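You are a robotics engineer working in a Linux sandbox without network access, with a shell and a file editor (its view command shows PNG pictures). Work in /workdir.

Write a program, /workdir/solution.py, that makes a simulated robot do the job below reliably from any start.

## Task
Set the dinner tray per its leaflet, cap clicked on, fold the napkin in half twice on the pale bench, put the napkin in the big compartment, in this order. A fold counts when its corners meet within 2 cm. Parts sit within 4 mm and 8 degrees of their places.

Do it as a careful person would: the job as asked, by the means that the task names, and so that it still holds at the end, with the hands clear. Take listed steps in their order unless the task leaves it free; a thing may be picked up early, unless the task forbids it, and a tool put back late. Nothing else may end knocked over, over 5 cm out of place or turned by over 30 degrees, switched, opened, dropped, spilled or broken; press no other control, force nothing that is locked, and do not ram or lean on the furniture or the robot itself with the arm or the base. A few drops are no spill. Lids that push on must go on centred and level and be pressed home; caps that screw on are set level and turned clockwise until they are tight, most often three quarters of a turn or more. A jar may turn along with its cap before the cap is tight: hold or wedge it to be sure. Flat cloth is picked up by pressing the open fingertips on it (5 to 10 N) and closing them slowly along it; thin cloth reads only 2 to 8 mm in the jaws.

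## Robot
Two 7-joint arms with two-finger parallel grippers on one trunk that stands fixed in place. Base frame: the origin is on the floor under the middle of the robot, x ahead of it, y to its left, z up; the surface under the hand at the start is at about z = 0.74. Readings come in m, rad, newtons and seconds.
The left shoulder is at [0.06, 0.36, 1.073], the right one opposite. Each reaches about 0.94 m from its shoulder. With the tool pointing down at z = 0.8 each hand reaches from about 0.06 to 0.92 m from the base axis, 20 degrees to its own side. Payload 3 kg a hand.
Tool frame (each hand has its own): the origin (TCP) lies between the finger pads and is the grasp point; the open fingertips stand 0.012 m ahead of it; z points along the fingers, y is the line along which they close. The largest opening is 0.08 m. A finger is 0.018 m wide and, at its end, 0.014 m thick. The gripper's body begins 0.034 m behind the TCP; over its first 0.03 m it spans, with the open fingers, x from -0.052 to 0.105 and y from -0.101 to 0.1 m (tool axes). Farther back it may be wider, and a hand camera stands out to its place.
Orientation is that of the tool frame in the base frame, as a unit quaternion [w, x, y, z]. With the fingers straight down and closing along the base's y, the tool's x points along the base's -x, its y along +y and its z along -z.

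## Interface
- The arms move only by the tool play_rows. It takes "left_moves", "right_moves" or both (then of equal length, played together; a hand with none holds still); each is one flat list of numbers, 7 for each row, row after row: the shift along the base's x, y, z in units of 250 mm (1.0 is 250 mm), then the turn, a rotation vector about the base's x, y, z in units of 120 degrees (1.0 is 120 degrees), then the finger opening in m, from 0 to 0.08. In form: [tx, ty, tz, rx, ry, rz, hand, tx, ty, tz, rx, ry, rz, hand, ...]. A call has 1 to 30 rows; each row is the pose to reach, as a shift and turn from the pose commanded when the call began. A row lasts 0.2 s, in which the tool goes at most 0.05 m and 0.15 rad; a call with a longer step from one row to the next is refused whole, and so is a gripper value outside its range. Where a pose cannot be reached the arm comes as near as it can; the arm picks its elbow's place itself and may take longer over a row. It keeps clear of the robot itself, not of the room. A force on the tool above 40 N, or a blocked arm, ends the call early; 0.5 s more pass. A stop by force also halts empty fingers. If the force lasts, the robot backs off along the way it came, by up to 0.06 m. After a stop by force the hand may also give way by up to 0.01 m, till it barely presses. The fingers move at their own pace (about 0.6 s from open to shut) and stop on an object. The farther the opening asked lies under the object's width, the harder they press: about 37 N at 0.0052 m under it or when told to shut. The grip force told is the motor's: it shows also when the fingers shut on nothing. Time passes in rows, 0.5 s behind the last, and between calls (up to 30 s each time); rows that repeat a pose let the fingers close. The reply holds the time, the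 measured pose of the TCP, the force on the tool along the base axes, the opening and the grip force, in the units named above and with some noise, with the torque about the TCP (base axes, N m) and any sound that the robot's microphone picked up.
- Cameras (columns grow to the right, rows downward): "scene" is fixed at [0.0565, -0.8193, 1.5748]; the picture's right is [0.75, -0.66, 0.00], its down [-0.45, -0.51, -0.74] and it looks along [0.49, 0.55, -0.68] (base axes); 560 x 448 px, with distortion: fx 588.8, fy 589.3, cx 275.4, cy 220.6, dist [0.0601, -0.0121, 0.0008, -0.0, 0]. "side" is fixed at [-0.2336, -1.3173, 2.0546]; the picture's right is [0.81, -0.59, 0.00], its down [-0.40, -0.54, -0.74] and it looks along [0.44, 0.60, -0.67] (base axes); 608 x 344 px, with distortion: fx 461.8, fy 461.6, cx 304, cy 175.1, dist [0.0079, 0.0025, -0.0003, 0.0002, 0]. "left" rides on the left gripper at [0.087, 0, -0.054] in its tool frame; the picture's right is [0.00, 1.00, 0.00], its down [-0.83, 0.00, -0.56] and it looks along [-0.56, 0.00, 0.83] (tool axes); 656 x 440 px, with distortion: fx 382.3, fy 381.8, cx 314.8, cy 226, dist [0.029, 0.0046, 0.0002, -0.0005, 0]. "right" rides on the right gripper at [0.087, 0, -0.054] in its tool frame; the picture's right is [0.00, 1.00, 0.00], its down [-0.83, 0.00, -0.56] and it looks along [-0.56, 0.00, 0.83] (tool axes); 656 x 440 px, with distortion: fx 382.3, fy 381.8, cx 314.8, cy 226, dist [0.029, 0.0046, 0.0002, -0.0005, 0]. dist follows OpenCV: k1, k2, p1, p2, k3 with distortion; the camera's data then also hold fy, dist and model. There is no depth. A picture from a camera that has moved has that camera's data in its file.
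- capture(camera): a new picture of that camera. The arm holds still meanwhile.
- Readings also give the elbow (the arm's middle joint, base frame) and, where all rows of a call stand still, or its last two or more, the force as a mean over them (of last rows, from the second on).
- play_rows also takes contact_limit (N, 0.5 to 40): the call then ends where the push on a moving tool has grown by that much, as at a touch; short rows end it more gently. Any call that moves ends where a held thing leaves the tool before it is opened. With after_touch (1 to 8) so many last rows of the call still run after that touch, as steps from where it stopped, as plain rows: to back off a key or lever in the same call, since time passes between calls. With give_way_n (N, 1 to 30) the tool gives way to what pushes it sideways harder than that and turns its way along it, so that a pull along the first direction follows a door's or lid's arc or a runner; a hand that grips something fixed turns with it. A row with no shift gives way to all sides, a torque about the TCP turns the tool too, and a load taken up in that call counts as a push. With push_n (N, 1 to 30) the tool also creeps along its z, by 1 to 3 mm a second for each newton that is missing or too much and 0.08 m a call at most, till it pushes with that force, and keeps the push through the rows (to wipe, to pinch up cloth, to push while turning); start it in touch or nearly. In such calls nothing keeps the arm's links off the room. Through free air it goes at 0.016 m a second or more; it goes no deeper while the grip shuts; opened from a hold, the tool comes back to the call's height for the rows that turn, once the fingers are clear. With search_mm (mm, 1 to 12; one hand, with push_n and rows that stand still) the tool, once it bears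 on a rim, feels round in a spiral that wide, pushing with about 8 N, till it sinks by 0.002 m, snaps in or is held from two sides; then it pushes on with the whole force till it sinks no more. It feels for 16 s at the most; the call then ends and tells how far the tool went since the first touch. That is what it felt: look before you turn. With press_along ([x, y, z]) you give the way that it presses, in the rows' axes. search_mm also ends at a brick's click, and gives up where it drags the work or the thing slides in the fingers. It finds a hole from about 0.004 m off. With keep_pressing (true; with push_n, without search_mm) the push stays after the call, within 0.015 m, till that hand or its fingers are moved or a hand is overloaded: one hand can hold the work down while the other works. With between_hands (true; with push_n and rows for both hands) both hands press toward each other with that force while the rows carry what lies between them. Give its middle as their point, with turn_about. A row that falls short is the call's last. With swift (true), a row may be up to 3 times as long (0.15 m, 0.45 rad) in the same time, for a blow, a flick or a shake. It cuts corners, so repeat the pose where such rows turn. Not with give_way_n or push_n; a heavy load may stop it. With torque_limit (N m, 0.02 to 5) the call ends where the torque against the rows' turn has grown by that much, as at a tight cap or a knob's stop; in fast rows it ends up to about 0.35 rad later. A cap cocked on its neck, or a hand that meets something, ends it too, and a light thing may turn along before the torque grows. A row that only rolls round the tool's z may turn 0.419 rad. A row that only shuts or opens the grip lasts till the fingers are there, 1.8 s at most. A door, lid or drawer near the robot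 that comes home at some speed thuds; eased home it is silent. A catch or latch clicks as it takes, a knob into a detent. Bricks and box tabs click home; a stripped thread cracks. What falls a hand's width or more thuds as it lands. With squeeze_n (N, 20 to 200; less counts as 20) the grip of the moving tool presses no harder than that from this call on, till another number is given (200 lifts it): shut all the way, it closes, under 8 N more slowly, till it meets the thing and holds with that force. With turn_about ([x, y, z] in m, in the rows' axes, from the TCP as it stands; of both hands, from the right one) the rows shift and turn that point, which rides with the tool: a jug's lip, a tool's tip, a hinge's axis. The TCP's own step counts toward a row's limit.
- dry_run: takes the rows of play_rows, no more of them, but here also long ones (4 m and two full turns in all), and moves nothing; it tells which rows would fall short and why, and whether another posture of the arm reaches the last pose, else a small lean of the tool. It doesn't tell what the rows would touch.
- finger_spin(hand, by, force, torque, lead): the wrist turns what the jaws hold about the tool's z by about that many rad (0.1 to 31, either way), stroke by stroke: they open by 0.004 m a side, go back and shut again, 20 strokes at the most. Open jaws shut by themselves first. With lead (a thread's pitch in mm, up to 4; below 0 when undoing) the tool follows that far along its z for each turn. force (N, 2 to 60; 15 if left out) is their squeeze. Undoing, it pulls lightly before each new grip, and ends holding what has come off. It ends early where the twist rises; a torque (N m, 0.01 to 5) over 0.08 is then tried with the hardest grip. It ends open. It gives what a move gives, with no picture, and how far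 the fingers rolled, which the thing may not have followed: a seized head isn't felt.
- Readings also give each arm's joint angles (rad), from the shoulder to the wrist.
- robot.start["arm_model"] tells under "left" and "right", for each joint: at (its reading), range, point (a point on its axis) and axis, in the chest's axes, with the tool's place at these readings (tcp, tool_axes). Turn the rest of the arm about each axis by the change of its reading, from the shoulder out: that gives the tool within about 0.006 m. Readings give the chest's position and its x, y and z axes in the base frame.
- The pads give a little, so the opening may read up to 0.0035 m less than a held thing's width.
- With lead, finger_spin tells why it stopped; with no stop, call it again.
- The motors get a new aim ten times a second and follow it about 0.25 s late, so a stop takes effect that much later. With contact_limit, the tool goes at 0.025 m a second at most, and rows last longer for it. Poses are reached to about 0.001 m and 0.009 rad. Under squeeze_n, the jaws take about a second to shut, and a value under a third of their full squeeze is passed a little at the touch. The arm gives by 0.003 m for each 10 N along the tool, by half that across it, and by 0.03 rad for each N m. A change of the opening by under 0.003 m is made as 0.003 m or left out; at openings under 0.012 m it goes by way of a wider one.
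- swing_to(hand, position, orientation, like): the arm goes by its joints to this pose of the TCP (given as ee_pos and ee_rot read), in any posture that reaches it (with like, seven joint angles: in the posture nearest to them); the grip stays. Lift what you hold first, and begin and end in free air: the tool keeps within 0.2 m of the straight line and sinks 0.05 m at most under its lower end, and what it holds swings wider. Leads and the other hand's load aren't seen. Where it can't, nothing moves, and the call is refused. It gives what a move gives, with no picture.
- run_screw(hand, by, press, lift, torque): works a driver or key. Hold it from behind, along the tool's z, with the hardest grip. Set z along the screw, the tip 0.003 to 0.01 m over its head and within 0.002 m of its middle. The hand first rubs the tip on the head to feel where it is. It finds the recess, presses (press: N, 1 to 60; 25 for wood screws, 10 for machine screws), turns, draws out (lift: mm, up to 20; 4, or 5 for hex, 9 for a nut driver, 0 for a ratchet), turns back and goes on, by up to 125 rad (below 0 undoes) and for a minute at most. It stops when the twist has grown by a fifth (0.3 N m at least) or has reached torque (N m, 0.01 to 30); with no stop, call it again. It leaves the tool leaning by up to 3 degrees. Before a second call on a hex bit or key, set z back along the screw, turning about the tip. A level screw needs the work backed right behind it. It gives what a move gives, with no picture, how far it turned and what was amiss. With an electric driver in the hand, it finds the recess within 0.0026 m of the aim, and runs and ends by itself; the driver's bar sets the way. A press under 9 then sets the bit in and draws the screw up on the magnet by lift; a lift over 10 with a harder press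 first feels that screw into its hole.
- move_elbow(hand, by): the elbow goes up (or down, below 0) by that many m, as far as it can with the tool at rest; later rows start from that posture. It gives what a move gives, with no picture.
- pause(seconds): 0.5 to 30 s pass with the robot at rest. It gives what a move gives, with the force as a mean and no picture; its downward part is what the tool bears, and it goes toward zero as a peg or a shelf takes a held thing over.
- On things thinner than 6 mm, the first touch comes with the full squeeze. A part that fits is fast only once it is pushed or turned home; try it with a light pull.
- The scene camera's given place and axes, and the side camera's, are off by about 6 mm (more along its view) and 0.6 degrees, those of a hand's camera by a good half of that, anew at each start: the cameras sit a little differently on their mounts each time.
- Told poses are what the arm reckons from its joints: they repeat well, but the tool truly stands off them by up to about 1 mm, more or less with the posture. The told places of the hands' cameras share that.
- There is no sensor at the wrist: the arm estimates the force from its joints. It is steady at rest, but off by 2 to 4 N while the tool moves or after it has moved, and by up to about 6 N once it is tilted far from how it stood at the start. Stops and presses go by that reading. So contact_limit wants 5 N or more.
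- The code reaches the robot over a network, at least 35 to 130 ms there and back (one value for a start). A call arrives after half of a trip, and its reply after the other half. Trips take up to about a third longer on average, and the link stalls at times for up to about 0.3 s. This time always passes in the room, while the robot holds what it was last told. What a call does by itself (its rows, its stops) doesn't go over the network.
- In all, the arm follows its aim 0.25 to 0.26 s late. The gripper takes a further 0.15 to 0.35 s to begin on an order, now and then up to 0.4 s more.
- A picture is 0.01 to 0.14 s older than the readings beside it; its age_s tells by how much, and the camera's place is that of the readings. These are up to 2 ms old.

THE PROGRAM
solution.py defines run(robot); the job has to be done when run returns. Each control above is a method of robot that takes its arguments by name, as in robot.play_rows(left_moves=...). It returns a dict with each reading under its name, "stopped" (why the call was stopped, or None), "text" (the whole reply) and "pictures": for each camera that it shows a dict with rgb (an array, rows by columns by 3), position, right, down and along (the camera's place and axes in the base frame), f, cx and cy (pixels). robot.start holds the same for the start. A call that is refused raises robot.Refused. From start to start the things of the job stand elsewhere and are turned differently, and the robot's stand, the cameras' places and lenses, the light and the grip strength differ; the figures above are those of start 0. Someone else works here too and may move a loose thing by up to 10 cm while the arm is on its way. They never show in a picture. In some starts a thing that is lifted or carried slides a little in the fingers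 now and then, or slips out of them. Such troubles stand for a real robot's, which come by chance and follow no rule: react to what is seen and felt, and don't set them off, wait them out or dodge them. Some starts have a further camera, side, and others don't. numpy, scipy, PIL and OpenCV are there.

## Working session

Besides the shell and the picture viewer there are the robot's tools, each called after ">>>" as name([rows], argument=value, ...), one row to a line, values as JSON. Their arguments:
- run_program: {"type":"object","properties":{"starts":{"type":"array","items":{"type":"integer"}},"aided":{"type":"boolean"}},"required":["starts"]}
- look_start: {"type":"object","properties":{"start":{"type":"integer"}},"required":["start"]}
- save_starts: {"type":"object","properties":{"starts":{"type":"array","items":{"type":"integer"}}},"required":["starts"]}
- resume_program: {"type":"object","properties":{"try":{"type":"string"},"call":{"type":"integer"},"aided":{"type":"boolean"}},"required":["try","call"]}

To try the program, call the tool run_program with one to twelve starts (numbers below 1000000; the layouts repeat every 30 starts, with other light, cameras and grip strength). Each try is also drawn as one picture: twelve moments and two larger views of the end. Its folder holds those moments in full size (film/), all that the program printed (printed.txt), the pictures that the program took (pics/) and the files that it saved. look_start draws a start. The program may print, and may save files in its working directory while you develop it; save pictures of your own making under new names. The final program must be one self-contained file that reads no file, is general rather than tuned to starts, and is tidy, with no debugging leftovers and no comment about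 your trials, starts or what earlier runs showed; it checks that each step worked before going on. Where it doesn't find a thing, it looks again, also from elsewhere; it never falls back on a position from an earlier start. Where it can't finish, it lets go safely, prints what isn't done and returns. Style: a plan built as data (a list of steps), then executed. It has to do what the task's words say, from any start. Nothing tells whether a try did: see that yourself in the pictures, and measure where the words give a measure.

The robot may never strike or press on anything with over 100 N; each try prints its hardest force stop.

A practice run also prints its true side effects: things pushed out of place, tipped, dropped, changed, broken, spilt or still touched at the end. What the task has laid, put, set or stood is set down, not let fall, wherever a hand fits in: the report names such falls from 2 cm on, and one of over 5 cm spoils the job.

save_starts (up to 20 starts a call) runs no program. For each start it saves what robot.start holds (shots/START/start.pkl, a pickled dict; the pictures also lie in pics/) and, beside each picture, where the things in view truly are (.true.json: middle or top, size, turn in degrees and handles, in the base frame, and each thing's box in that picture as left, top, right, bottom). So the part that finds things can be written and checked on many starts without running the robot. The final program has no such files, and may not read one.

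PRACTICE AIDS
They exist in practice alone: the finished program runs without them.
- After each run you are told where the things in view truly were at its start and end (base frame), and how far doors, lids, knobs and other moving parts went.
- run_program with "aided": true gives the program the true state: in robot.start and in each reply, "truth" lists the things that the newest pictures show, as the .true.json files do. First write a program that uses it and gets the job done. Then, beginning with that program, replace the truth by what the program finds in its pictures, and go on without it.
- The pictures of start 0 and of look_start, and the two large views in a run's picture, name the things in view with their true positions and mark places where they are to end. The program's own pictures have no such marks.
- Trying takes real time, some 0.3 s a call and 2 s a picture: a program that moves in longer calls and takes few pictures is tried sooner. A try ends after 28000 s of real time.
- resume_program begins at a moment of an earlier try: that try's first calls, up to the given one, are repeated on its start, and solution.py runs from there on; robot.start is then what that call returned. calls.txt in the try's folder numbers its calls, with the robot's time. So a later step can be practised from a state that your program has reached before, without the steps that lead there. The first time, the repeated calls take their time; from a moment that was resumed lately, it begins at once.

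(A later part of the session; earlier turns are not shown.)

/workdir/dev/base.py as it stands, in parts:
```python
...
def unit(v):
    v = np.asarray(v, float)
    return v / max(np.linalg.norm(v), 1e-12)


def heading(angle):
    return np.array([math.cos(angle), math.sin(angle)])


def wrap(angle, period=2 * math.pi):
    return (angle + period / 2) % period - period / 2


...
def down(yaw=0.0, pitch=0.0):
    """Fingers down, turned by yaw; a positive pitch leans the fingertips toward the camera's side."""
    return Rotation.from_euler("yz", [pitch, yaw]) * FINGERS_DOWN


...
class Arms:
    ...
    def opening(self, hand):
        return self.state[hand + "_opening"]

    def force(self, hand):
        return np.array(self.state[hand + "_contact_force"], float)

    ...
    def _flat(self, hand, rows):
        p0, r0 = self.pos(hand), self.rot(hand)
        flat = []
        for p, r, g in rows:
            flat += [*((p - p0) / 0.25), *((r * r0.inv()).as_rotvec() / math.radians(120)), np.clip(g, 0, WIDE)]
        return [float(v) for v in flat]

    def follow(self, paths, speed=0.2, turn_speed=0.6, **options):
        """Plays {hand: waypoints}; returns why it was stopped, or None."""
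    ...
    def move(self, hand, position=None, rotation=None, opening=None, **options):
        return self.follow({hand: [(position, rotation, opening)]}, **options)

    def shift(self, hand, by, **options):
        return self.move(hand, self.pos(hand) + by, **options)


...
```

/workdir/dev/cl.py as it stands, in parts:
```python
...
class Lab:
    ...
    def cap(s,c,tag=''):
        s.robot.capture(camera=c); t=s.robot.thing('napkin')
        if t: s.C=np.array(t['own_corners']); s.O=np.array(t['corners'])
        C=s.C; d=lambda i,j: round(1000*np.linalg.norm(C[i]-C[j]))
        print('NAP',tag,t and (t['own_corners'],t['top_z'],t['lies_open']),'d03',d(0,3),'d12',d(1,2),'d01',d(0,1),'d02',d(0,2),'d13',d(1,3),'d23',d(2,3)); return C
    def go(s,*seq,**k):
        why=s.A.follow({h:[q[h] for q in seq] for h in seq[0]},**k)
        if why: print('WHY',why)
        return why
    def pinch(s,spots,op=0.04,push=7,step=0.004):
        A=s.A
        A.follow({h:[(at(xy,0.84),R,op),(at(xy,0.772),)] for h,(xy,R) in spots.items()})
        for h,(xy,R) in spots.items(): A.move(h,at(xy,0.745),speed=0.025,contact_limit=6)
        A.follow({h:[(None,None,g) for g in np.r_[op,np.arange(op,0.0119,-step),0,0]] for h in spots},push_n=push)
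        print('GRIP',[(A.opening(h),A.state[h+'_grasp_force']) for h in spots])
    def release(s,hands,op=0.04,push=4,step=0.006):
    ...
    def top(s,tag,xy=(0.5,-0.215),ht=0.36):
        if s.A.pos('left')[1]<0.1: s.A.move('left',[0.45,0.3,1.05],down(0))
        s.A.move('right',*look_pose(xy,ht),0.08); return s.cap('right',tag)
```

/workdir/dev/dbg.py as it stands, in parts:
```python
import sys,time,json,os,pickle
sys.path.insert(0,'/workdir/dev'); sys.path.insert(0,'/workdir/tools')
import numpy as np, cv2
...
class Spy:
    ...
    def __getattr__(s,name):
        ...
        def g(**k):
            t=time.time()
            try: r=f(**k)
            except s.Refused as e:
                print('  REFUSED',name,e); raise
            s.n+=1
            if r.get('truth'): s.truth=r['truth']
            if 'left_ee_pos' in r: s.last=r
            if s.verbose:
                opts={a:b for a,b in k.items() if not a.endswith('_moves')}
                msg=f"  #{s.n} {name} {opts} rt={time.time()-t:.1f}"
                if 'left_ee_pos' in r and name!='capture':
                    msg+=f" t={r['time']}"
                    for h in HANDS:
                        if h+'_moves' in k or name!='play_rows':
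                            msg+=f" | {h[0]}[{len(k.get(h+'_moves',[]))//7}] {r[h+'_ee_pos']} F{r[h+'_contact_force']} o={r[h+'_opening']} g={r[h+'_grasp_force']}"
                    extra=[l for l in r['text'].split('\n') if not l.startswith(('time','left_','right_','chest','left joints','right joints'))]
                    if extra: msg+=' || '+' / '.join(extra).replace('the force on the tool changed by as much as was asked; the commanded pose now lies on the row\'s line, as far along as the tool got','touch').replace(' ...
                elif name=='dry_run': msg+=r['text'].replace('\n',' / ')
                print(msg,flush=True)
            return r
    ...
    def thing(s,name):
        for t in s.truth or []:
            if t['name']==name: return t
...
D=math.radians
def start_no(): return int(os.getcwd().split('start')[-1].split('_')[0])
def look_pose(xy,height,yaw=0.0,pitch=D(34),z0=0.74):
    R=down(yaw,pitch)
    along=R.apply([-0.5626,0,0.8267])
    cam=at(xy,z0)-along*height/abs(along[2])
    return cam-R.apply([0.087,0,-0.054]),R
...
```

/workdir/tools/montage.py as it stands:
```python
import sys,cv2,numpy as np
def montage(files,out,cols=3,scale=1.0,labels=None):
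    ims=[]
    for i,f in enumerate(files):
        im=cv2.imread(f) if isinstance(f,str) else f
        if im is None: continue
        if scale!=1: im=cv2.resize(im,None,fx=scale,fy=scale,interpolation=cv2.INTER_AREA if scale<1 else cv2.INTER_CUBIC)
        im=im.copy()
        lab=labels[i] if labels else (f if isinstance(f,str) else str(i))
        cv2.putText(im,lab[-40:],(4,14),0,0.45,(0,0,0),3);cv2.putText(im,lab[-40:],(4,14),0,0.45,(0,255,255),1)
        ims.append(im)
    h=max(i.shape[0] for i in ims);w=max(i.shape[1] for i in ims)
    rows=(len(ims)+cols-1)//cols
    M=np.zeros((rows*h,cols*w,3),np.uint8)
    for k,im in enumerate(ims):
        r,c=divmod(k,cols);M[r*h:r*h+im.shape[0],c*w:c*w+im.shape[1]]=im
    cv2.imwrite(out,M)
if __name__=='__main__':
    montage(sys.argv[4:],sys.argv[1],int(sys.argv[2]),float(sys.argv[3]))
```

```bash
cd /workdir; grep -E "NAP|GRIP|WHY|w0|SHORT" runs/015_start1/log.txt | cut -c1-230 | grep -v "NAP  "; ls runs/015_start1/pics/*.png | tail -8 | xargs python3 tools/montage.py view/a.png 4 0.52
```

```text
NAP start ([[0.437, -0.057, 0.741], [0.432, -0.354, 0.75], [0.419, -0.349, 0.741], [0.46, -0.046, 0.741]], 0.772, 0.48) d03 25 d12 17 d01 297 d02 293 d13 309 d23 306
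GRIP [(0.0036, 3.6)]
NAP pinched ([[0.473, -0.046, 0.741], [0.431, -0.345, 0.75], [0.427, -0.347, 0.741], [0.488, -0.046, 0.741]], 0.769, 0.41) d03 15 d12 10 d01 302 d02 304 d13 305 d23 307
NAP hang ([[0.488, -0.036, 1.011], [0.453, -0.061, 0.823], [0.47, -0.068, 0.774], [0.495, -0.031, 1.033]], 1.09, 0.11) d03 24 d12 52 d01 193 d02 240 d13 216 d23 263
NAP before ([[0.482, -0.127, 0.767], [0.438, -0.156, 0.741], [0.486, -0.088, 0.744], [0.491, -0.122, 0.788]], 0.846, 0.2) d03 23 d12 83 d01 59 d02 45 d13 79 d23 56
NAP down ([[0.487, -0.113, 0.753], [0.446, -0.148, 0.741], [0.489, -0.086, 0.741], [0.508, -0.111, 0.755]], 0.789, 0.2) d03 21 d12 75 d01 55 d02 30 d13 74 d23 34
NAP fold2 ([[0.466, -0.104, 0.741], [0.449, -0.147, 0.741], [0.492, -0.085, 0.741], [0.506, -0.11, 0.754]], 0.783, 0.22) d03 42 d12 75 d01 46 d02 32 d13 69 d23 31
```

View /workdir/view/a.png

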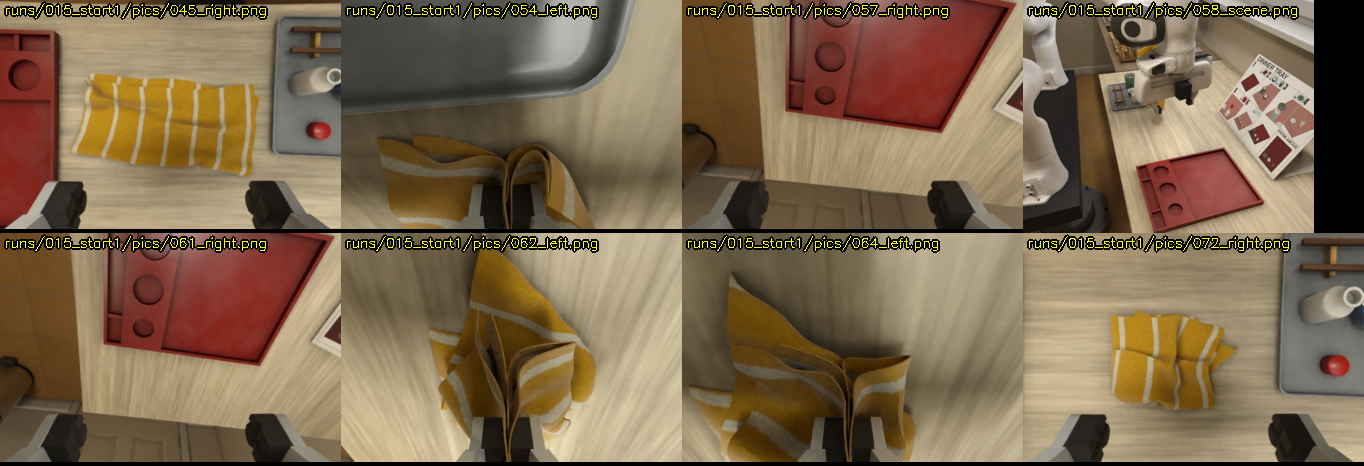

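```bash
cd /workdir
cat > solution.py <<'E'
import sys; sys.path.insert(0,'/workdir/dev')
from cl import *
def run(robot):
    L=Lab(robot); A=L.A; h='right'; L.robot.verbose=False
    C=L.cap('right','start')
    trials=[(2,.03,.012,0,7,0),(3,.03,.012,0,7,0),(0,.03,.012,0,7,0),(2,.022,.010,0,7,0),(3,.022,.010,0,7,0),(0,.022,.012,0,7,0),
            (2,.03,.012,25,7,0),(0,.03,.012,25,7,0),(3,.03,.018,0,7,0),(2,.03,.018,0,7,0),(0,.016,.010,0,7,0),(2,.016,.012,0,7,0)]
    for i,op,ins,pit,push,rel in trials:
        d=unit(unit(C[(i+1)%4,:2]-C[i,:2])+unit(C[i-1,:2]-C[i,:2])); yaw=math.atan2(d[1],d[0])
        if i==3: yaw=wrap(yaw+math.pi)
        R=down(yaw,D(pit)); tip=C[i,:2]+d*ins*2**.5; xy=tip-R.apply([0,0,TIP])[:2]
        A.move(h,at(xy,0.85),down((yaw+D(45))/2))
        c0=C[i].copy(); n=np.array([-d[1],d[0]])
        loc=lambda c,o:np.round(1000*np.array([(c[:2]-o[:2])@d,(c[:2]-o[:2])@n,c[2]-o[2]]))
        A.move(h,at(xy,0.775),R,op); A.move(h,at(xy,0.745),speed=0.025,contact_limit=6); t0=A.state['time']
        A.follow({h:[(None,None,0)]*2},push_n=push); g=(A.opening(h),A.state[h+'_grasp_force'],round(A.state['time']-t0,1))
        A.shift(h,at(d*0.02,0.05),speed=0.1)
        L.robot.capture(camera=h); C=np.array(L.robot.thing('napkin')['own_corners']); held=loc(C[i],A.pos(h)+R.apply([0,0,TIP])); g2=(A.opening(h),A.state[h+'_grasp_force'])
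        A.move(h,at(xy,0.758),speed=0.1); A.move(h,None,None,0.04); A.shift(h,[0,0,0.06])
        L.robot.capture(camera=h); C=np.array(L.robot.thing('napkin')['own_corners'])
        print('T',i,op,ins,pit,g,g2,'held',held,'moved',loc(C[i],c0))
    L.top('end')
    print('DRY')
    A.follow({'left':[([0.5,0.1,0.9],down(D(-90)))],'right':[([0.5,-0.3,0.9],down(D(90)))]})
    for cx,cy in [(0.5,-0.13)]:
      for ang in (90,70,50,30,110,130,150):
        for lean in (0,15,30):
            out=[]
            for w in (0.2,0.16,0.14,0.12,0.10):
                e=at(heading(D(ang)),0)*w/2; m=np.array([cx,cy,0.76])
                rows={'left':[(m+e*2+[0,0,.1],down(D(ang-180),D(-lean)),0.04),(m+e,down(D(ang-180),D(-lean)),0.04)],'right':[(m-e*2+[0,0,.1],down(D(ang),D(-lean)),0.04),(m-e,down(D(ang),D(-lean)),0.04)]}
                try: r=robot.dry_run(**{k+'_moves':A._flat(k,v) for k,v in rows.items()}); t=r['text']
                except robot.Refused as ex: t='REF '+str(ex)
                out.append(t.replace('\n',' ')[:200])
            print('DRY',ang,lean,out)
E
```

```text
(no output)
```

>>> resume_program(try="007_start3", call=27, aided=true)

```text
start 3: the program ran to its end; ended at 257 s after 229 calls; force stops 0; side effects: none; picture: runs/016_start3/film.png
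truly, at the start (base frame, m): tea cup middle [0.434, 0.193, 0.78], turned -90.0 degrees; dipping dish middle [0.434, 0.111, 0.757], turned -90.0 degrees; vinegar flask middle [0.433, 0.035, 0.779], turned -90.0 degrees; tea cup lid middle [0.512, 0.152, 0.758], turned -90.0 degrees; walnut chopstick middle [0.345, 0.113, 0.759], turned -90.0 degrees; walnut chopstick middle [0.379, 0.113, 0.759], turned -90.0 degrees; flask cap middle [0.511, 0.062, 0.754], turned -90.0 degrees; napkin middle [0.672, 0.265, 0.757], its own corners [[0.613, 0.327, 0.741], [0.594, 0.187, 0.741], [0.751, 0.199, 0.741], [0.734, 0.344, 0.741]], 25% lying open; pale bench top [0.696, -0.25, 0.74], turned -90.0 degrees; big compartment top [0.576, -0.525, 0.745], turned -90.0 degrees; dinner tray leaflet middle [0.826, -0.26, 0.873], turned -95.0 degrees; grey prep tray middle [0.437, 0.113, 0.748], turned -90.0 degrees; bamboo peg middle [0.509, 0.525, 0.791], turned -90.0 degrees; bamboo peg middle [0.553, 0.525, 0.791], turned -90.0 degrees; bamboo peg middle [0.465, 0.525, 0.791], turned -90.0 degrees; bamboo peg middle [0.597, 0.525, 0.791], turned -90.0 degrees
truly, at the end (base frame, m): tea cup middle [0.434, 0.193, 0.78], turned -90.0 degrees; dipping dish middle [0.434, 0.111, 0.757], turned -90.0 degrees; vinegar flask middle [0.434, 0.035, 0.779], turned -90.0 degrees; tea cup lid middle [0.512, 0.152, 0.758], turned -90.0 degrees; walnut chopstick middle [0.345, 0.113, 0.759], turned -90.0 degrees; walnut chopstick middle [0.379, 0.113, 0.759], turned -90.0 degrees; flask cap middle [0.512, 0.062, 0.754], turned -90.0 degrees; napkin middle [0.514, -0.205, 0.742], its own corners [[0.35, -0.041, 0.745], [0.36, -0.36, 0.746], [0.665, -0.359, 0.756], [0.669, -0.051, 0.742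]], 96% lying open; pale bench top [0.696, -0.25, 0.74], turned -90.0 degrees; big compartment top [0.576, -0.525, 0.745], turned -90.0 degrees; grey prep tray middle [0.437, 0.113, 0.748], turned -90.0 degrees; dinner tray middle [0.521, -0.525, 0.748], turned -90.0 degrees; dinner tray leaflet middle [0.826, -0.26, 0.873], turned -95.0 degrees; bamboo peg middle [0.509, 0.525, 0.791], turned -90.0 degrees; bamboo peg middle [0.465, 0.525, 0.791], turned -90.0 degrees; bamboo peg middle [0.553, 0.525, 0.791], turned -90.0 degrees
```

```bash
cd /workdir; grep -E "^T " runs/016_start3/log.txt; grep DRY runs/016_start3/log.txt | sed -n 2p | cut -c1-900;  ls runs/016_start3/pics/*.png | tail -25 | xargs python3 tools/montage.py view/a.png 6 0.35
```

```text
T 2 0.03 0.012 0 (0.0022, 9.2, 5.8) (0.0022, 9.4) held [-17.  -0.   9.] moved [-1. -0.  7.]
T 3 0.03 0.012 0 (0.0011, 0.5, 5.7) (0.001, 0.0) held [-42.  -1. -47.] moved [-5. -1.  1.]
T 0 0.03 0.012 0 (0.0022, 7.0, 5.7) (0.0022, 6.9) held [-21.  -1.   8.] moved [-6. -4. 11.]
T 2 0.022 0.01 0 (0.0018, 40.8, 1.5) (0.0018, 40.8) held [-14.   0.   8.] moved [-0.  1.  5.]
T 3 0.022 0.01 0 (0.0, 31.5, 2.2) (0.0, 31.9) held [-37.  -3. -47.] moved [-3. -4.  0.]
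T 0 0.022 0.012 0 (0.0017, 40.4, 1.8) (0.0017, 40.7) held [-17.   0.   4.] moved [-1. -0.  0.]
T 2 0.03 0.012 25 (0.002, 10.3, 5.8) (0.002, 10.2) held [-17.   1.   5.] moved [-1.  1.  7.]
T 0 0.03 0.012 25 (0.0022, 6.2, 5.8) (0.002, 5.9) held [-16.  -0.   3.] moved [0. 0. 6.]
T 3 0.03 0.018 0 (0.001, 2.1, 5.8) (0.0005, 0.0) held [-50.  -3. -47.] moved [-4. -3.  1.]
T 2 0.03 0.018 0 (0.0022, 13.0, 5.7) (0.0022, 13.3) held [-26.   0.   8.] moved [ 0.  1. 10.]
T 0 0.016 0.01 0 (0.0, 30.7, 1.4) (0.0, 31.3) held [-34.  -0. -49.] moved [0. 0. 0.]
T 2 0.016 0.012 0 (0.0022, 10.1, 5.8) (0.0022, 10.5) held [-17.   0.   8.] moved [0. 0. 1.]
DRY 90 0 ['every row is in reach', 'every row is in reach', 'every row is in reach', 'every row is in reach', 'every row is in reach']
```

View /workdir/view/a.png

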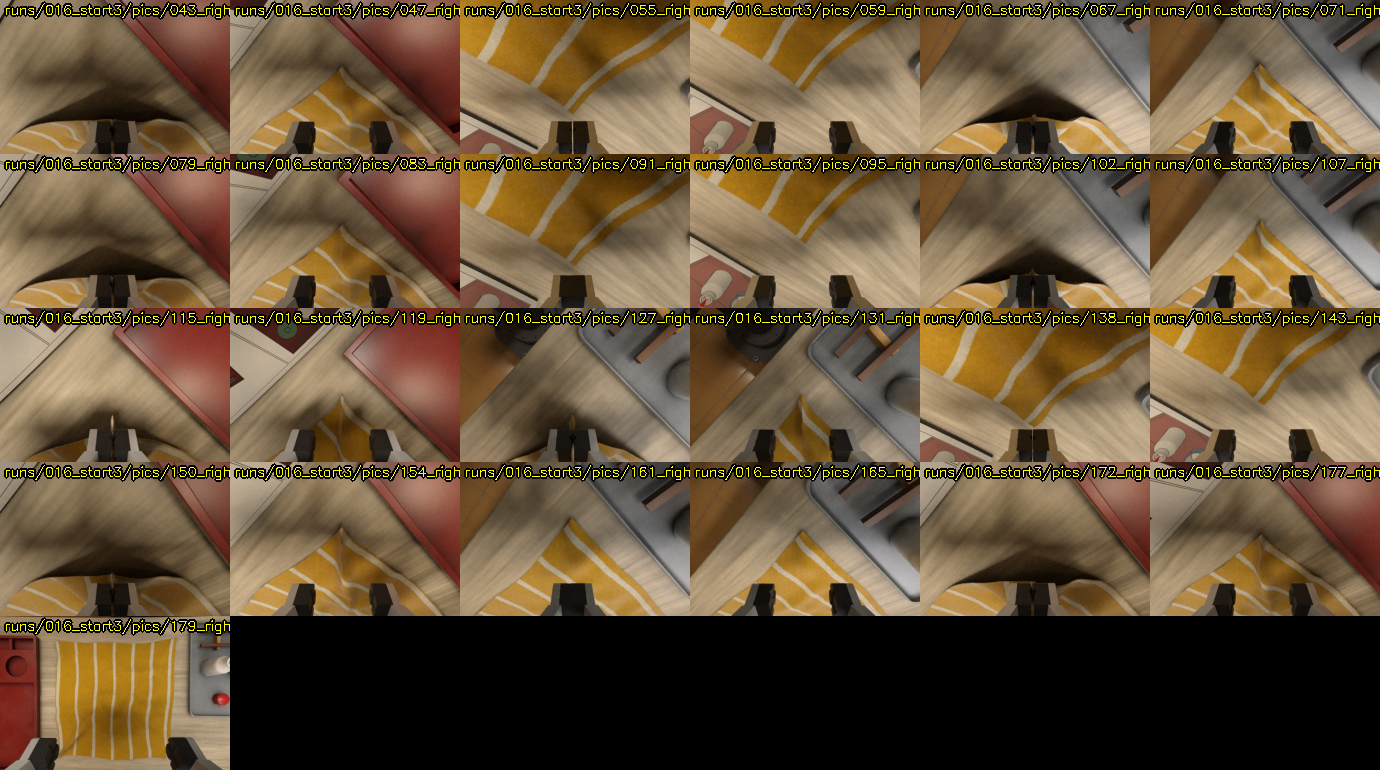

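```bash
cd /workdir; grep DRY runs/016_start3/log.txt | sed 's/every row is in reach/ok/g; s/out of reach, approached as far as the arm can//g; s/(1 is at the shoulder)//g' | cut -c1-420
```

```text
DRY
DRY 90 0 ['ok', 'ok', 'ok', 'ok', 'ok']
DRY 90 15 ['ok', 'ok', 'ok', 'ok', 'ok']
DRY 90 30 ['ok', 'ok', 'ok', 'ok', 'ok']
DRY 70 0 ['ok', 'ok', 'ok', 'ok', 'ok']
DRY 70 15 ['ok', 'ok', 'ok', 'ok', 'ok']
DRY 70 30 ['ok', 'ok', 'ok', 'ok', 'ok']
DRY 50 0 ['ok', 'ok', 'ok', 'ok', 'ok']
DRY 50 15 ['ok', 'ok', 'ok', 'ok', 'ok']
DRY 50 30 ['ok', 'ok', 'ok', 'ok', 'ok']
DRY 30 0 ['ok', 'ok', 'ok', 'ok', 'ok']
DRY 30 15 ['ok', 'ok', 'ok', 'ok', 'ok']
DRY 30 30 ['ok', 'ok', 'ok', 'ok', 'ok']
DRY 110 0 ['ok', 'ok', 'ok', 'ok', 'ok']
DRY 110 15 ['ok', 'ok', 'ok', 'ok', 'ok']
DRY 110 30 ['ok', 'ok', 'ok', 'ok', 'ok']
DRY 130 0 ['ok', 'ok', 'left hand would fall short: row 2 (row 2: the arm would meet the other arm; short by 0.018 m and 0.0 rad; another posture of the arm reaches the last pose)', 'left hand would fall short: row 2 (row 2: the arm would meet the other arm; short by 0.042 m and 0.0 rad; another posture of the arm reaches the last pose)', 'left hand would fall short: row 2 (row 2: the arm would meet the other arm; sh
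DRY 130 15 ['ok', 'ok', 'ok', 'ok', 'ok']
DRY 130 30 ['ok', 'ok', 'ok', 'ok', 'ok']
DRY 150 0 ['ok', 'left hand would fall short: row 2 (row 2: the arm would meet the other arm; short by 0.023 m and 0.0 rad; another posture of the arm reaches the last pose)', 'left hand would fall short: row 2 (row 2: the arm would meet the other arm; short by 0.055 m and 0.0 rad; another posture of the arm reaches the last pose)', 'left hand would fall short: row 2 (row 2: the arm would meet the other arm; short by
DRY 150 15 ['ok', 'ok', 'ok', 'ok', 'ok']
DRY 150 30 ['ok', 'ok', 'ok', 'ok', 'ok']
```

```bash
cd /workdir; python3 - <<'E'
import pickle
s=pickle.load(open('shots/3/start.pkl','rb'))
for h in('left','right'):
    m=s['arm_model'][h]
    for k,v in m.items():
        if isinstance(v,list) and isinstance(v[0],dict):
            for j in v: print(j)
        else: print(k,v)
print([k for k in s])
E
```

```text
at [0.17104, -0.10594, 0.12671, 2.40908, 0.01833, 0.83793, 0.28536]
range [[-2.86234, 2.86234], [-1.72788, 1.72788], [-2.86234, 2.86234], [0.10472, 3.03687], [-2.86234, 2.86234], [-0.57596, 3.12414], [-3.64774, 2.07694]]
point [[0.06, 0.36, 0.0], [0.06, 0.36, 0.0], [0.0271, 0.3657, 0.3142], [0.1055, 0.3416, 0.3229], [0.4319, 0.2444, 0.1272], [0.4319, 0.2444, 0.1272], [0.5163, 0.2196, 0.0202]]
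axis [[0.0, 0.0, -1.0], [0.1702, 0.9854, 0.0], [0.1042, -0.018, -0.9944], [0.2927, 0.9561, 0.0134], [-0.7131, 0.209, 0.6692], [0.281, 0.9597, -0.0003], [0.0003, 0.0002, 1.0]]
slides [False, False, False, False, False, False, False]
tcp [0.5163, 0.2196, -0.0798]
tool_axes [[-1.0, -0.0006, 0.0003], [-0.0006, 1.0, -0.0002], [-0.0003, -0.0002, -1.0]]
at [0.09564, 0.22846, 0.08796, 1.97013, -0.02478, 0.9437, 0.19565]
range [[-2.86234, 2.86234], [-1.72788, 1.72788], [-2.86234, 2.86234], [0.10472, 3.03687], [-2.86234, 2.86234], [-0.57596, 3.12414], [-3.64774, 2.07694]]
point [[0.06, -0.36, 0.0], [0.06, -0.36, 0.0], [0.1313, -0.3532, 0.3078], [0.2102, -0.3383, 0.2892], [0.5631, -0.2703, 0.1307], [0.5631, -0.2703, 0.1307], [0.6495, -0.2532, 0.0237]]
axis [[0.0, 0.0, 1.0], [-0.0956, 0.9954, 0.0], [0.2255, 0.0216, 0.974], [-0.1804, 0.9834, 0.0199], [0.7944, 0.1576, -0.5866], [-0.1948, 0.9809, -0.0002], [0.0003, -0.0001, -1.0]]
slides [False, False, False, False, False, False, False]
tcp [0.6495, -0.2532, -0.0763]
tool_axes [[-1.0, -0.0004, -0.0003], [-0.0004, 1.0, -0.0001], [0.0003, -0.0001, -1.0]]
['stopped', 'text', 'time', 'left_ee_pos', 'left_ee_rot', 'left_contact_force', 'left_torque', 'left_opening', 'left_grasp_force', 'left_joint angles', 'left_elbow', 'right_ee_pos', 'right_ee_rot', 'right_contact_force', 'right_torque', 'right_opening', 'right_grasp_force', 'right_joint angles', 'right_elbow', 'chest position', 'chest axes', 'pictures', 'arm_model']
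```

View /workdir/runs/012_start3/pics/054_scene.png

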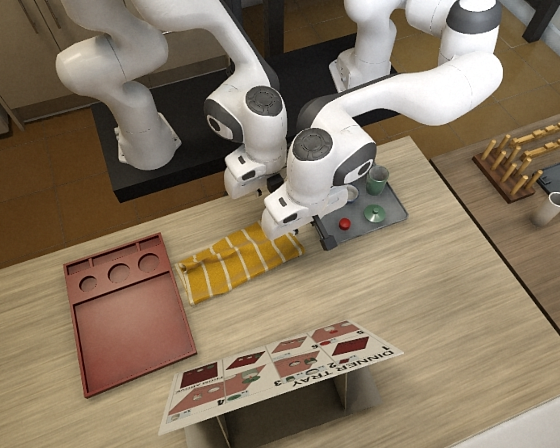

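```bash
cd /workdir
cat > solution.py <<'E'
import sys; sys.path.insert(0,'/workdir/dev')
from cl import *
def run(robot):
    L=Lab(robot); A=L.A; h='right'; L.robot.verbose=False
    C=L.cap('right','start')
    # corner, neighbour (ridge runs toward it), op, inset along ridge, inset across, mode
    trials=[(3,2,.03,.012,.026,'sq'),(2,3,.03,.012,.026,'sq'),(3,0,.03,.012,.026,'pos'),(2,1,.03,.012,.026,'pos'),(3,2,.022,.012,.020,'pos'),(2,3,.022,.012,.020,'keep'),
            (3,0,.04,.012,.028,'keep'),(2,1,.04,.012,.028,'pos'),(3,2,.03,.012,.019,'pos'),(2,3,.03,.012,.019,'sq'),(3,0,.022,.012,.016,'pos'),(2,1,.03,.012,.034,'pos')]
    for i,j,op,ia,ic,mode in trials:
        k=(2*i-j)%4
        d=unit(C[j,:2]-C[i,:2]); n=np.array([-d[1],d[0]]); n*=np.sign(n@(C[k,:2]-C[i,:2])); yaw=math.atan2(d[1],d[0])
        if not -D(60)<yaw<D(140): yaw=wrap(yaw+math.pi)
        R=down(yaw); xy=C[i,:2]+d*ia+n*ic
        A.move(h,at(xy,0.85),down(D(45)))
        c0=C[i].copy()
        loc=lambda c,o:np.round(1000*np.array([(c[:2]-o[:2])@d,(c[:2]-o[:2])@n,c[2]-o[2]]))
        A.move(h,at(xy,0.775),R,op,squeeze_n=200); A.move(h,at(xy,0.745),speed=0.025,contact_limit=6); t0=A.state['time']
        if mode=='sq': A.follow({h:[(None,None,0)]*2},push_n=7,squeeze_n=40)
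        if mode=='pos': A.follow({h:[(A.pos(h)-[0,0,0.0025],),(None,),(None,None,0),(None,)]})
        if mode=='keep': A.follow({h:[(None,)]*3},push_n=7,keep_pressing=True); A.follow({h:[(None,None,0)]*2})
        g=(A.opening(h),A.state[h+'_grasp_force'],round(A.state['time']-t0,1),A.force(h)[2])
        A.shift(h,at(unit(d+n)*0.02,0.05),speed=0.1)
        L.robot.capture(camera=h); C=np.array(L.robot.thing('napkin')['own_corners']); held=loc(C[i],A.pos(h)+R.apply([0,0,TIP])); g2=(A.opening(h),A.state[h+'_grasp_force'])
        A.move(h,at(xy,0.758),speed=0.1); A.move(h,None,None,0.045); A.shift(h,[0,0,0.06])
        L.robot.capture(camera=h); C=np.array(L.robot.thing('napkin')['own_corners'])
        print('T',i,j,op,ia,ic,mode,g,g2,'held',held,'moved',loc(C[i],c0))
    L.top('end')
    for ang,lean in [(0,0),(0,15),(20,15),(180,15),(160,15),(90,0)]:
        m=np.array([0.5,-0.1,0.80])
        def two(w,ang,lean,z=0): 
            e=at(heading(D(ang)),0)*w/2
            return {'left':(m+e+[0,0,z],down(D(ang-180),D(-lean)),0.04),'right':(m-e+[0,0,z],down(D(ang),D(-lean)),0.04)}
        L.go(two(0.4,90,0,0.1)); L.go(two(0.3,(ang+90)/2,lean,0.05))
        for w in (0.18,0.14,0.125,0.11):
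            why=L.go(two(w,ang,lean))
            print('R',ang,lean,w,why,np.linalg.norm(A.pos('left')-A.pos('right')).round(3),A.state['left_joint angles'],A.state['right_joint angles'],[l for l in A.state['text'].split('\n') if 'reach' in l])
            if why: break
        L.go(two(0.3,(ang+90)/2,lean,0.05))
E
```

```text
(no output)
```

>>> resume_program(try="007_start3", call=27, aided=true)

```text
start 3: the program ran to its end; ended at 297 s after 165 calls; force stops 0; side effects: none; picture: runs/017_start3/film.png
truly, at the start (base frame, m): tea cup middle [0.434, 0.193, 0.78], turned -90.0 degrees; dipping dish middle [0.434, 0.111, 0.757], turned -90.0 degrees; vinegar flask middle [0.433, 0.035, 0.779], turned -90.0 degrees; tea cup lid middle [0.512, 0.152, 0.758], turned -90.0 degrees; walnut chopstick middle [0.345, 0.113, 0.759], turned -90.0 degrees; walnut chopstick middle [0.379, 0.113, 0.759], turned -90.0 degrees; flask cap middle [0.511, 0.062, 0.754], turned -90.0 degrees; napkin middle [0.672, 0.265, 0.757], its own corners [[0.613, 0.327, 0.741], [0.594, 0.187, 0.741], [0.751, 0.199, 0.741], [0.734, 0.344, 0.741]], 25% lying open; pale bench top [0.696, -0.25, 0.74], turned -90.0 degrees; big compartment top [0.576, -0.525, 0.745], turned -90.0 degrees; dinner tray leaflet middle [0.826, -0.26, 0.873], turned -95.0 degrees; grey prep tray middle [0.437, 0.113, 0.748], turned -90.0 degrees; bamboo peg middle [0.509, 0.525, 0.791], turned -90.0 degrees; bamboo peg middle [0.553, 0.525, 0.791], turned -90.0 degrees; bamboo peg middle [0.465, 0.525, 0.791], turned -90.0 degrees; bamboo peg middle [0.597, 0.525, 0.791], turned -90.0 degrees
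truly, at the end (base frame, m): tea cup middle [0.434, 0.193, 0.78], turned -90.0 degrees; dipping dish middle [0.434, 0.111, 0.757], turned -90.0 degrees; vinegar flask middle [0.433, 0.035, 0.779], turned -90.0 degrees; tea cup lid middle [0.512, 0.152, 0.758], turned -90.0 degrees; walnut chopstick middle [0.345, 0.113, 0.759], turned -90.0 degrees; walnut chopstick middle [0.379, 0.113, 0.759], turned -90.0 degrees; flask cap middle [0.511, 0.062, 0.754], turned -90.0 degrees; napkin middle [0.534, -0.21, 0.742], its own corners [[0.38, -0.047, 0.741], [0.372, -0.361, 0.749], [0.683, -0.367, 0.741], [0.686, -0.068, 0.741]], 98% lying open; pale bench top [0.696, -0.25, 0.74], turned -90.0 degrees; big compartment top [0.576, -0.525, 0.745], turned -90.0 degrees; grey prep tray middle [0.437, 0.113, 0.748], turned -90.0 degrees; dinner tray middle [0.521, -0.525, 0.748], turned -90.0 degrees; dinner tray leaflet middle [0.83, -0.259, 0.873], turned -94.0 degrees
```

```bash
cd /workdir; grep -E "^T |^R |WHY" runs/017_start3/log.txt | sed 's/out of reach, approached as far as the arm can//g; s/(1 is at the shoulder)//g' | cut -c1-330
```

```text
T 3 2 0.03 0.012 0.026 sq (0.0005, 1.6, 5.8, np.float64(6.6)) (0.0, 0.0) held [-24. -48. -47.] moved [ 2. -6.  0.]
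T 2 3 0.03 0.012 0.026 sq (0.001, 2.2, 5.9, np.float64(6.8)) (0.0004, 0.1) held [-24. -43. -48.] moved [ 2. -3.  0.]
T 3 0 0.03 0.012 0.026 pos (0.0, 32.2, 1.8, np.float64(4.2)) (0.0, 31.1) held [-21. -46. -49.] moved [ 4. -7.  0.]
T 2 1 0.03 0.012 0.026 pos (0.0019, 6.8, 6.1, np.float64(6.1)) (0.0018, 6.7) held [-15.  -5.  -7.] moved [-0.  3.  3.]
T 3 2 0.022 0.012 0.02 pos (0.0, 31.6, 2.5, np.float64(7.8)) (0.0, 31.7) held [-24. -37. -48.] moved [ 1. -3.  0.]
T 2 3 0.022 0.012 0.02 keep (0.0014, 40.6, 3.7, np.float64(8.1)) (0.0014, 40.8) held [ -0. -22.  -4.] moved [-0. -7. -1.]
T 3 0 0.04 0.012 0.028 keep (0.0023, 6.1, 7.0, np.float64(6.7)) (0.0023, 6.1) held [-11.  -7. -12.] moved [ 0. -2.  0.]
T 2 1 0.04 0.012 0.028 pos (0.0023, 10.1, 6.2, np.float64(6.8)) (0.0023, 10.4) held [-14.  -4. -17.] moved [ 2. -4.  0.]
T 3 2 0.03 0.012 0.019 pos (0.0014, 41.0, 1.8, np.float64(5.9)) (0.0014, 40.6) held [  3. -15. -16.] moved [10. -6.  0.]
T 2 3 0.03 0.012 0.019 sq (0.0, 31.2, 1.4, np.float64(1.7)) (0.0, 30.5) held [-26. -34. -57.] moved [0. 0. 0.]
T 3 0 0.022 0.012 0.016 pos (0.0, 31.4, 2.2, np.float64(6.7)) (0.0, 32.0) held [-19. -43. -48.] moved [  2. -12.   0.]
T 2 1 0.03 0.012 0.034 pos (0.0014, 2.7, 6.3, np.float64(6.6)) (0.001, 0.0) held [-28. -52. -48.] moved [-0. -4.  0.]
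R 0 0 0.18 None 0.179 [-0.033, 1.201, 1.023, 1.487, -1.103, 1.091, -1.906] [0.372, 0.284, 0.223, 2.588, -0.213, 0.281, 0.784] []
WHY stopped in row 1 (left hand): the arm was blocked (arm near the other arm); the commanded pose is now the measured one
R 0 0 0.14 stopped in row 1 (left hand): the arm was blocked (arm near the other arm); the commanded pose is now the measured one 0.18 [-0.035, 1.201, 1.021, 1.487, -1.101, 1.089, -1.906] [0.372, 0.284, 0.223, 2.588, -0.213, 0.281, 0.782] ['left hand : row 1 (row 1: the arm would meet the other arm; short by 0.011 m and 0.0 rad)
R 0 15 0.18 None 0.18 [0.017, 1.312, 1.073, 1.255, -0.895, 1.318, -2.091] [1.492, 0.421, -0.586, 2.621, 0.925, 0.017, 0.04] []
R 0 15 0.14 None 0.141 [-0.01, 1.279, 1.075, 1.351, -0.902, 1.283, -2.04] [1.449, 0.443, -0.586, 2.578, 0.904, 0.042, 0.019] []
R 0 15 0.125 None 0.125 [-0.024, 1.292, 1.1, 1.372, -0.92, 1.295, -2.019] [1.431, 0.454, -0.585, 2.56, 0.899, 0.051, 0.012] []
R 0 15 0.11 None 0.109 [-0.038, 1.281, 1.1, 1.41, -0.923, 1.283, -2.011] [1.421, 0.468, -0.593, 2.539, 0.89, 0.065, 0.017] []
R 20 15 0.18 None 0.18 [-0.127, 1.241, 1.065, 1.473, -0.874, 1.161, -1.738] [0.853, 0.333, -0.031, 2.621, 1.197, -0.112, -0.735] []
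R 20 15 0.14 None 0.14 [-0.143, 1.246, 1.089, 1.524, -0.895, 1.152, -1.696] [0.929, 0.356, -0.127, 2.583, 1.138, -0.08, -0.677] []
R 20 15 0.125 None 0.126 [-0.147, 1.239, 1.091, 1.546, -0.902, 1.138, -1.689] [0.997, 0.368, -0.211, 2.571, 1.08, -0.049, -0.63] []
R 20 15 0.11 None 0.11 [-0.141, 1.234, 1.087, 1.56, -0.901, 1.14, -1.674] [0.995, 0.377, -0.22, 2.552, 1.068, -0.033, -0.621] []
R 180 15 0.18 None 0.179 [0.368, 0.616, 0.55, 2.108, -1.087, 0.576, 1.768] [0.325, 0.644, 0.113, 1.848, 0.052, 0.894, -2.756] []
R 180 15 0.14 None 0.141 [0.349, 0.639, 0.546, 2.073, -1.075, 0.571, 1.723] [0.358, 0.6, 0.091, 1.932, 0.073, 0.845, -2.756] []
R 180 15 0.125 None 0.125 [0.34, 0.646, 0.543, 2.058, -1.07, 0.571, 1.695] [0.356, 0.59, 0.099, 1.951, 0.08, 0.843, -2.756] []
R 180 15 0.11 None 0.109 [0.726, 0.565, 0.136, 2.084, -0.7, 0.408, 1.473] [0.358, 0.571, 0.101, 1.986, 0.082, 0.826, -2.754] []
R 160 15 0.18 None 0.18 [0.801, 0.48, 0.021, 2.272, -0.721, 0.202, 1.171] [0.328, 0.586, 0.049, 1.958, 0.195, 0.81, -2.571] []
R 160 15 0.14 None 0.141 [0.744, 0.515, 0.07, 2.215, -0.67, 0.225, 1.087] [0.333, 0.552, 0.065, 2.025, 0.209, 0.768, -2.566] []
R 160 15 0.125 None 0.125 [0.75, 0.524, 0.056, 2.197, -0.681, 0.23, 1.091] [0.342, 0.539, 0.07, 2.053, 0.206, 0.747, -2.56] []
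R 160 15 0.11 None 0.109 [0.728, 0.536, 0.079, 2.171, -0.651, 0.253, 1.063] [0.347, 0.532, 0.072, 2.063, 0.208, 0.752, -2.543] []
R 90 0 0.18 None 0.18 [0.014, 0.674, 0.665, 2.07, -0.7, 0.635, -0.405] [0.482, 0.337, -0.094, 2.477, 0.094, 0.333, -1.269] []
R 90 0 0.14 None 0.14 [0.058, 0.703, 0.661, 2.019, -0.702, 0.658, -0.393] [0.527, 0.353, -0.105, 2.454, 0.131, 0.335, -1.262] []
R 90 0 0.125 None 0.126 [0.07, 0.71, 0.661, 2.002, -0.698, 0.667, -0.387] [0.55, 0.356, -0.11, 2.445, 0.115, 0.347, -1.232] []
R 90 0 0.11 None 0.109 [0.096, 0.723, 0.651, 1.983, -0.703, 0.672, -0.365] [0.569, 0.363, -0.113, 2.433, 0.105, 0.346, -1.206] []
```

```bash
cd /workdir
cat >> dev/cl.py <<'E'
def tp(p,R): return (np.asarray(p,float)-R.apply([0,0,TIP]),R)
def pair(m,a,w,pl,pr):
    e=at(heading(a),0)*w/2; m=np.array(m,float)
    return {'left':tp(m+e,down(a-D(180),D(pl))),'right':tp(m-e,down(a,D(pr)))}
def tip(A,h): return A.pos(h)+A.rot(h).apply([0,0,TIP])
def pinch2(L,spots,op,push=7):
    A=L.A
    A.follow({h:[tp(at(xy,0.80),R)+(op,),tp(at(xy,0.762),R)] for h,(xy,R) in spots.items()})
    for h,(xy,R) in spots.items(): A.move(h,*tp(at(xy,0.735),R),speed=0.025,contact_limit=6)
    A.follow({h:[(None,None,op)]*2+[(None,None,0)]*2 for h in spots},push_n=push,press_along=[0,0,-1])
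    print('GRIP',[(A.opening(h),A.state[h+'_grasp_force'],tip(A,h).round(4)) for h in spots])
def letgo(L,hands,op):
    A=L.A
    A.follow({h:[(None,None,op),(A.pos(h)+[0,0,0.02],),(A.pos(h)+[0,0,0.12],)] for h in hands},speed=0.1)
E
cat > solution.py <<'E'
import sys; sys.path.insert(0,'/workdir/dev')
from cl import *
def run(robot):
    L=Lab(robot); A=L.A; s=start_no(); v={0:0,1:1,3:2,4:3}[s]
    A.move('left',[0.55,0.5,1.05],down(D(-45)))
    C=L.cap('left','heap')
    c1=C[1,:2]+0.014
    A.move('right',[0.5,0.0,1.0],down(D(45)),0.04)
    pinch2(L,{'right':(c1,down(D(45)))},0.04)
    end=c1+(0.045,-0.145)
    A.follow({'right':[(A.pos('right')+[0,0,0.02],),(at(end,0.775),),(at(end,0.759),)]},speed=0.12)
    letgo(L,['right'],0.045)
    A.move('right',[0.5,-0.15,0.95],down(D(90)))
    A.move('left',*look_pose([0.66,0.22],0.36,D(-70),D(25)),0.08)
    C=L.cap('left','drawn')
    u=unit(C[0,:2]-C[1,:2]); n=np.array([u[1],-u[0]]); a0=math.atan2(u[1],u[0])
    PL,PR=0,30
    pinch2(L,{'left':(C[0,:2]-0.014*u+0.029*n,down(a0-D(180),D(PL))),'right':(C[1,:2]+0.010*u+0.029*n,down(a0,D(PR)))},0.042)
    L.cap('left','pinched'); L.cap('right')
    mid=(tip(A,'left')+tip(A,'right'))/2; w0=np.linalg.norm(tip(A,'left')-tip(A,'right')); print('w0',w0)
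    P=lambda x,y,z,a=D(90),w=0.291: pair([x,y,z],a,w,PL,PR)
    L.go(P(*mid[:2],0.79,a0,w0),P(*mid[:2],0.91,a0),P(0.56,0.12,1.07,(a0+D(90))/2),P(0.45,-0.05,1.07),P(0.36,-0.21,1.06),speed=0.15)
    L.cap('scene','hang')
    L.go(P(0.365,-0.21,1.025),P(0.555,-0.21,0.85),speed=0.1)
    L.go(P(0.53,-0.21,0.87),P(0.47,-0.21,0.81),speed=0.1)
    L.cap('left'); C=L.cap('right','before')
    u=unit(C[3,:2]-C[2,:2]); n=np.array([u[1],-u[0]]); a=math.atan2(u[1],u[0]); m=(C[3,:2]+C[2,:2])/2+0.039*n-0.002*u
    L.go(P(*m,0.751,a),speed=0.08)
    L.cap('left'); L.cap('right','down'); print('tips',tip(A,'left'),tip(A,'right'))
    letgo(L,HANDS,0.05)
    C=L.top('fold1',(0.47,-0.21)); O=L.O
    near=(C[0,:2]+C[3,:2])/2; far=O[np.argmax(O[:,0]+O[:,1]),:2]
    e=unit(far-near); n=np.array([e[1],-e[0]]); a=math.atan2(e[1],e[0]); op=[0.05,0.06,0.05,0.06][v]; ic=op/2+0.012
    flip=v>=2
    pn=near+0.018*e+ic*n; pf=far-0.016*e+ic*n; w=np.linalg.norm(pf-pn); m=(pn+pf)/2; print('w2',w)
    if flip: a+=D(180)
    Q=lambda x,y,z,a=D(90),w=w: pair([x,y,z],a,w,-15,-15)
    L.go(Q(0.5,-0.1,0.95,D(90),0.4),Q(m[0],m[1],0.87,(a+D(90))/2,0.3),Q(m[0],m[1],0.82,a,0.18))
    sp={'left':(pf if not flip else pn,down(a-D(180),D(-15))),'right':(pn if not flip else pf,down(a,D(-15)))}
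    pinch2(L,sp,op,10)
    L.cap('left','pinched2'); L.cap('right')
    X=(lambda x: x) if not flip else (lambda x: 0.96-x)
    L.go(Q(*m,0.78,a),Q(m[0],m[1]-0.06,0.92,a),Q(m[0],m[1]-0.08,1.06,a),Q(0.48,-0.2,1.06,(a+D(90))/2),Q(X(0.38),-0.22,1.06),speed=0.12)
    L.cap('scene','hang2')
    L.go(Q(X(0.385),-0.22,1.02),Q(X(0.575),-0.22,0.845),speed=0.1)
    L.go(Q(X(0.55),-0.22,0.865),Q(X(0.50),-0.22,0.81),speed=0.1)
    L.cap('left'); C=L.cap('right','before2')
    t=(C[1,:2]+C[2,:2])/2
    sg=-1 if flip else 1
    L.go(Q(t[0]+sg*(ic+0.012),t[1]+sg*(0.018+w/2),0.753),speed=0.08)
    L.cap('left'); L.cap('right','down2'); print('tips',tip(A,'left'),tip(A,'right'))
    letgo(L,HANDS,op+0.01)
    L.top('fold2',(0.48,-0.22),0.3)
E
```

```text
(no output)
```

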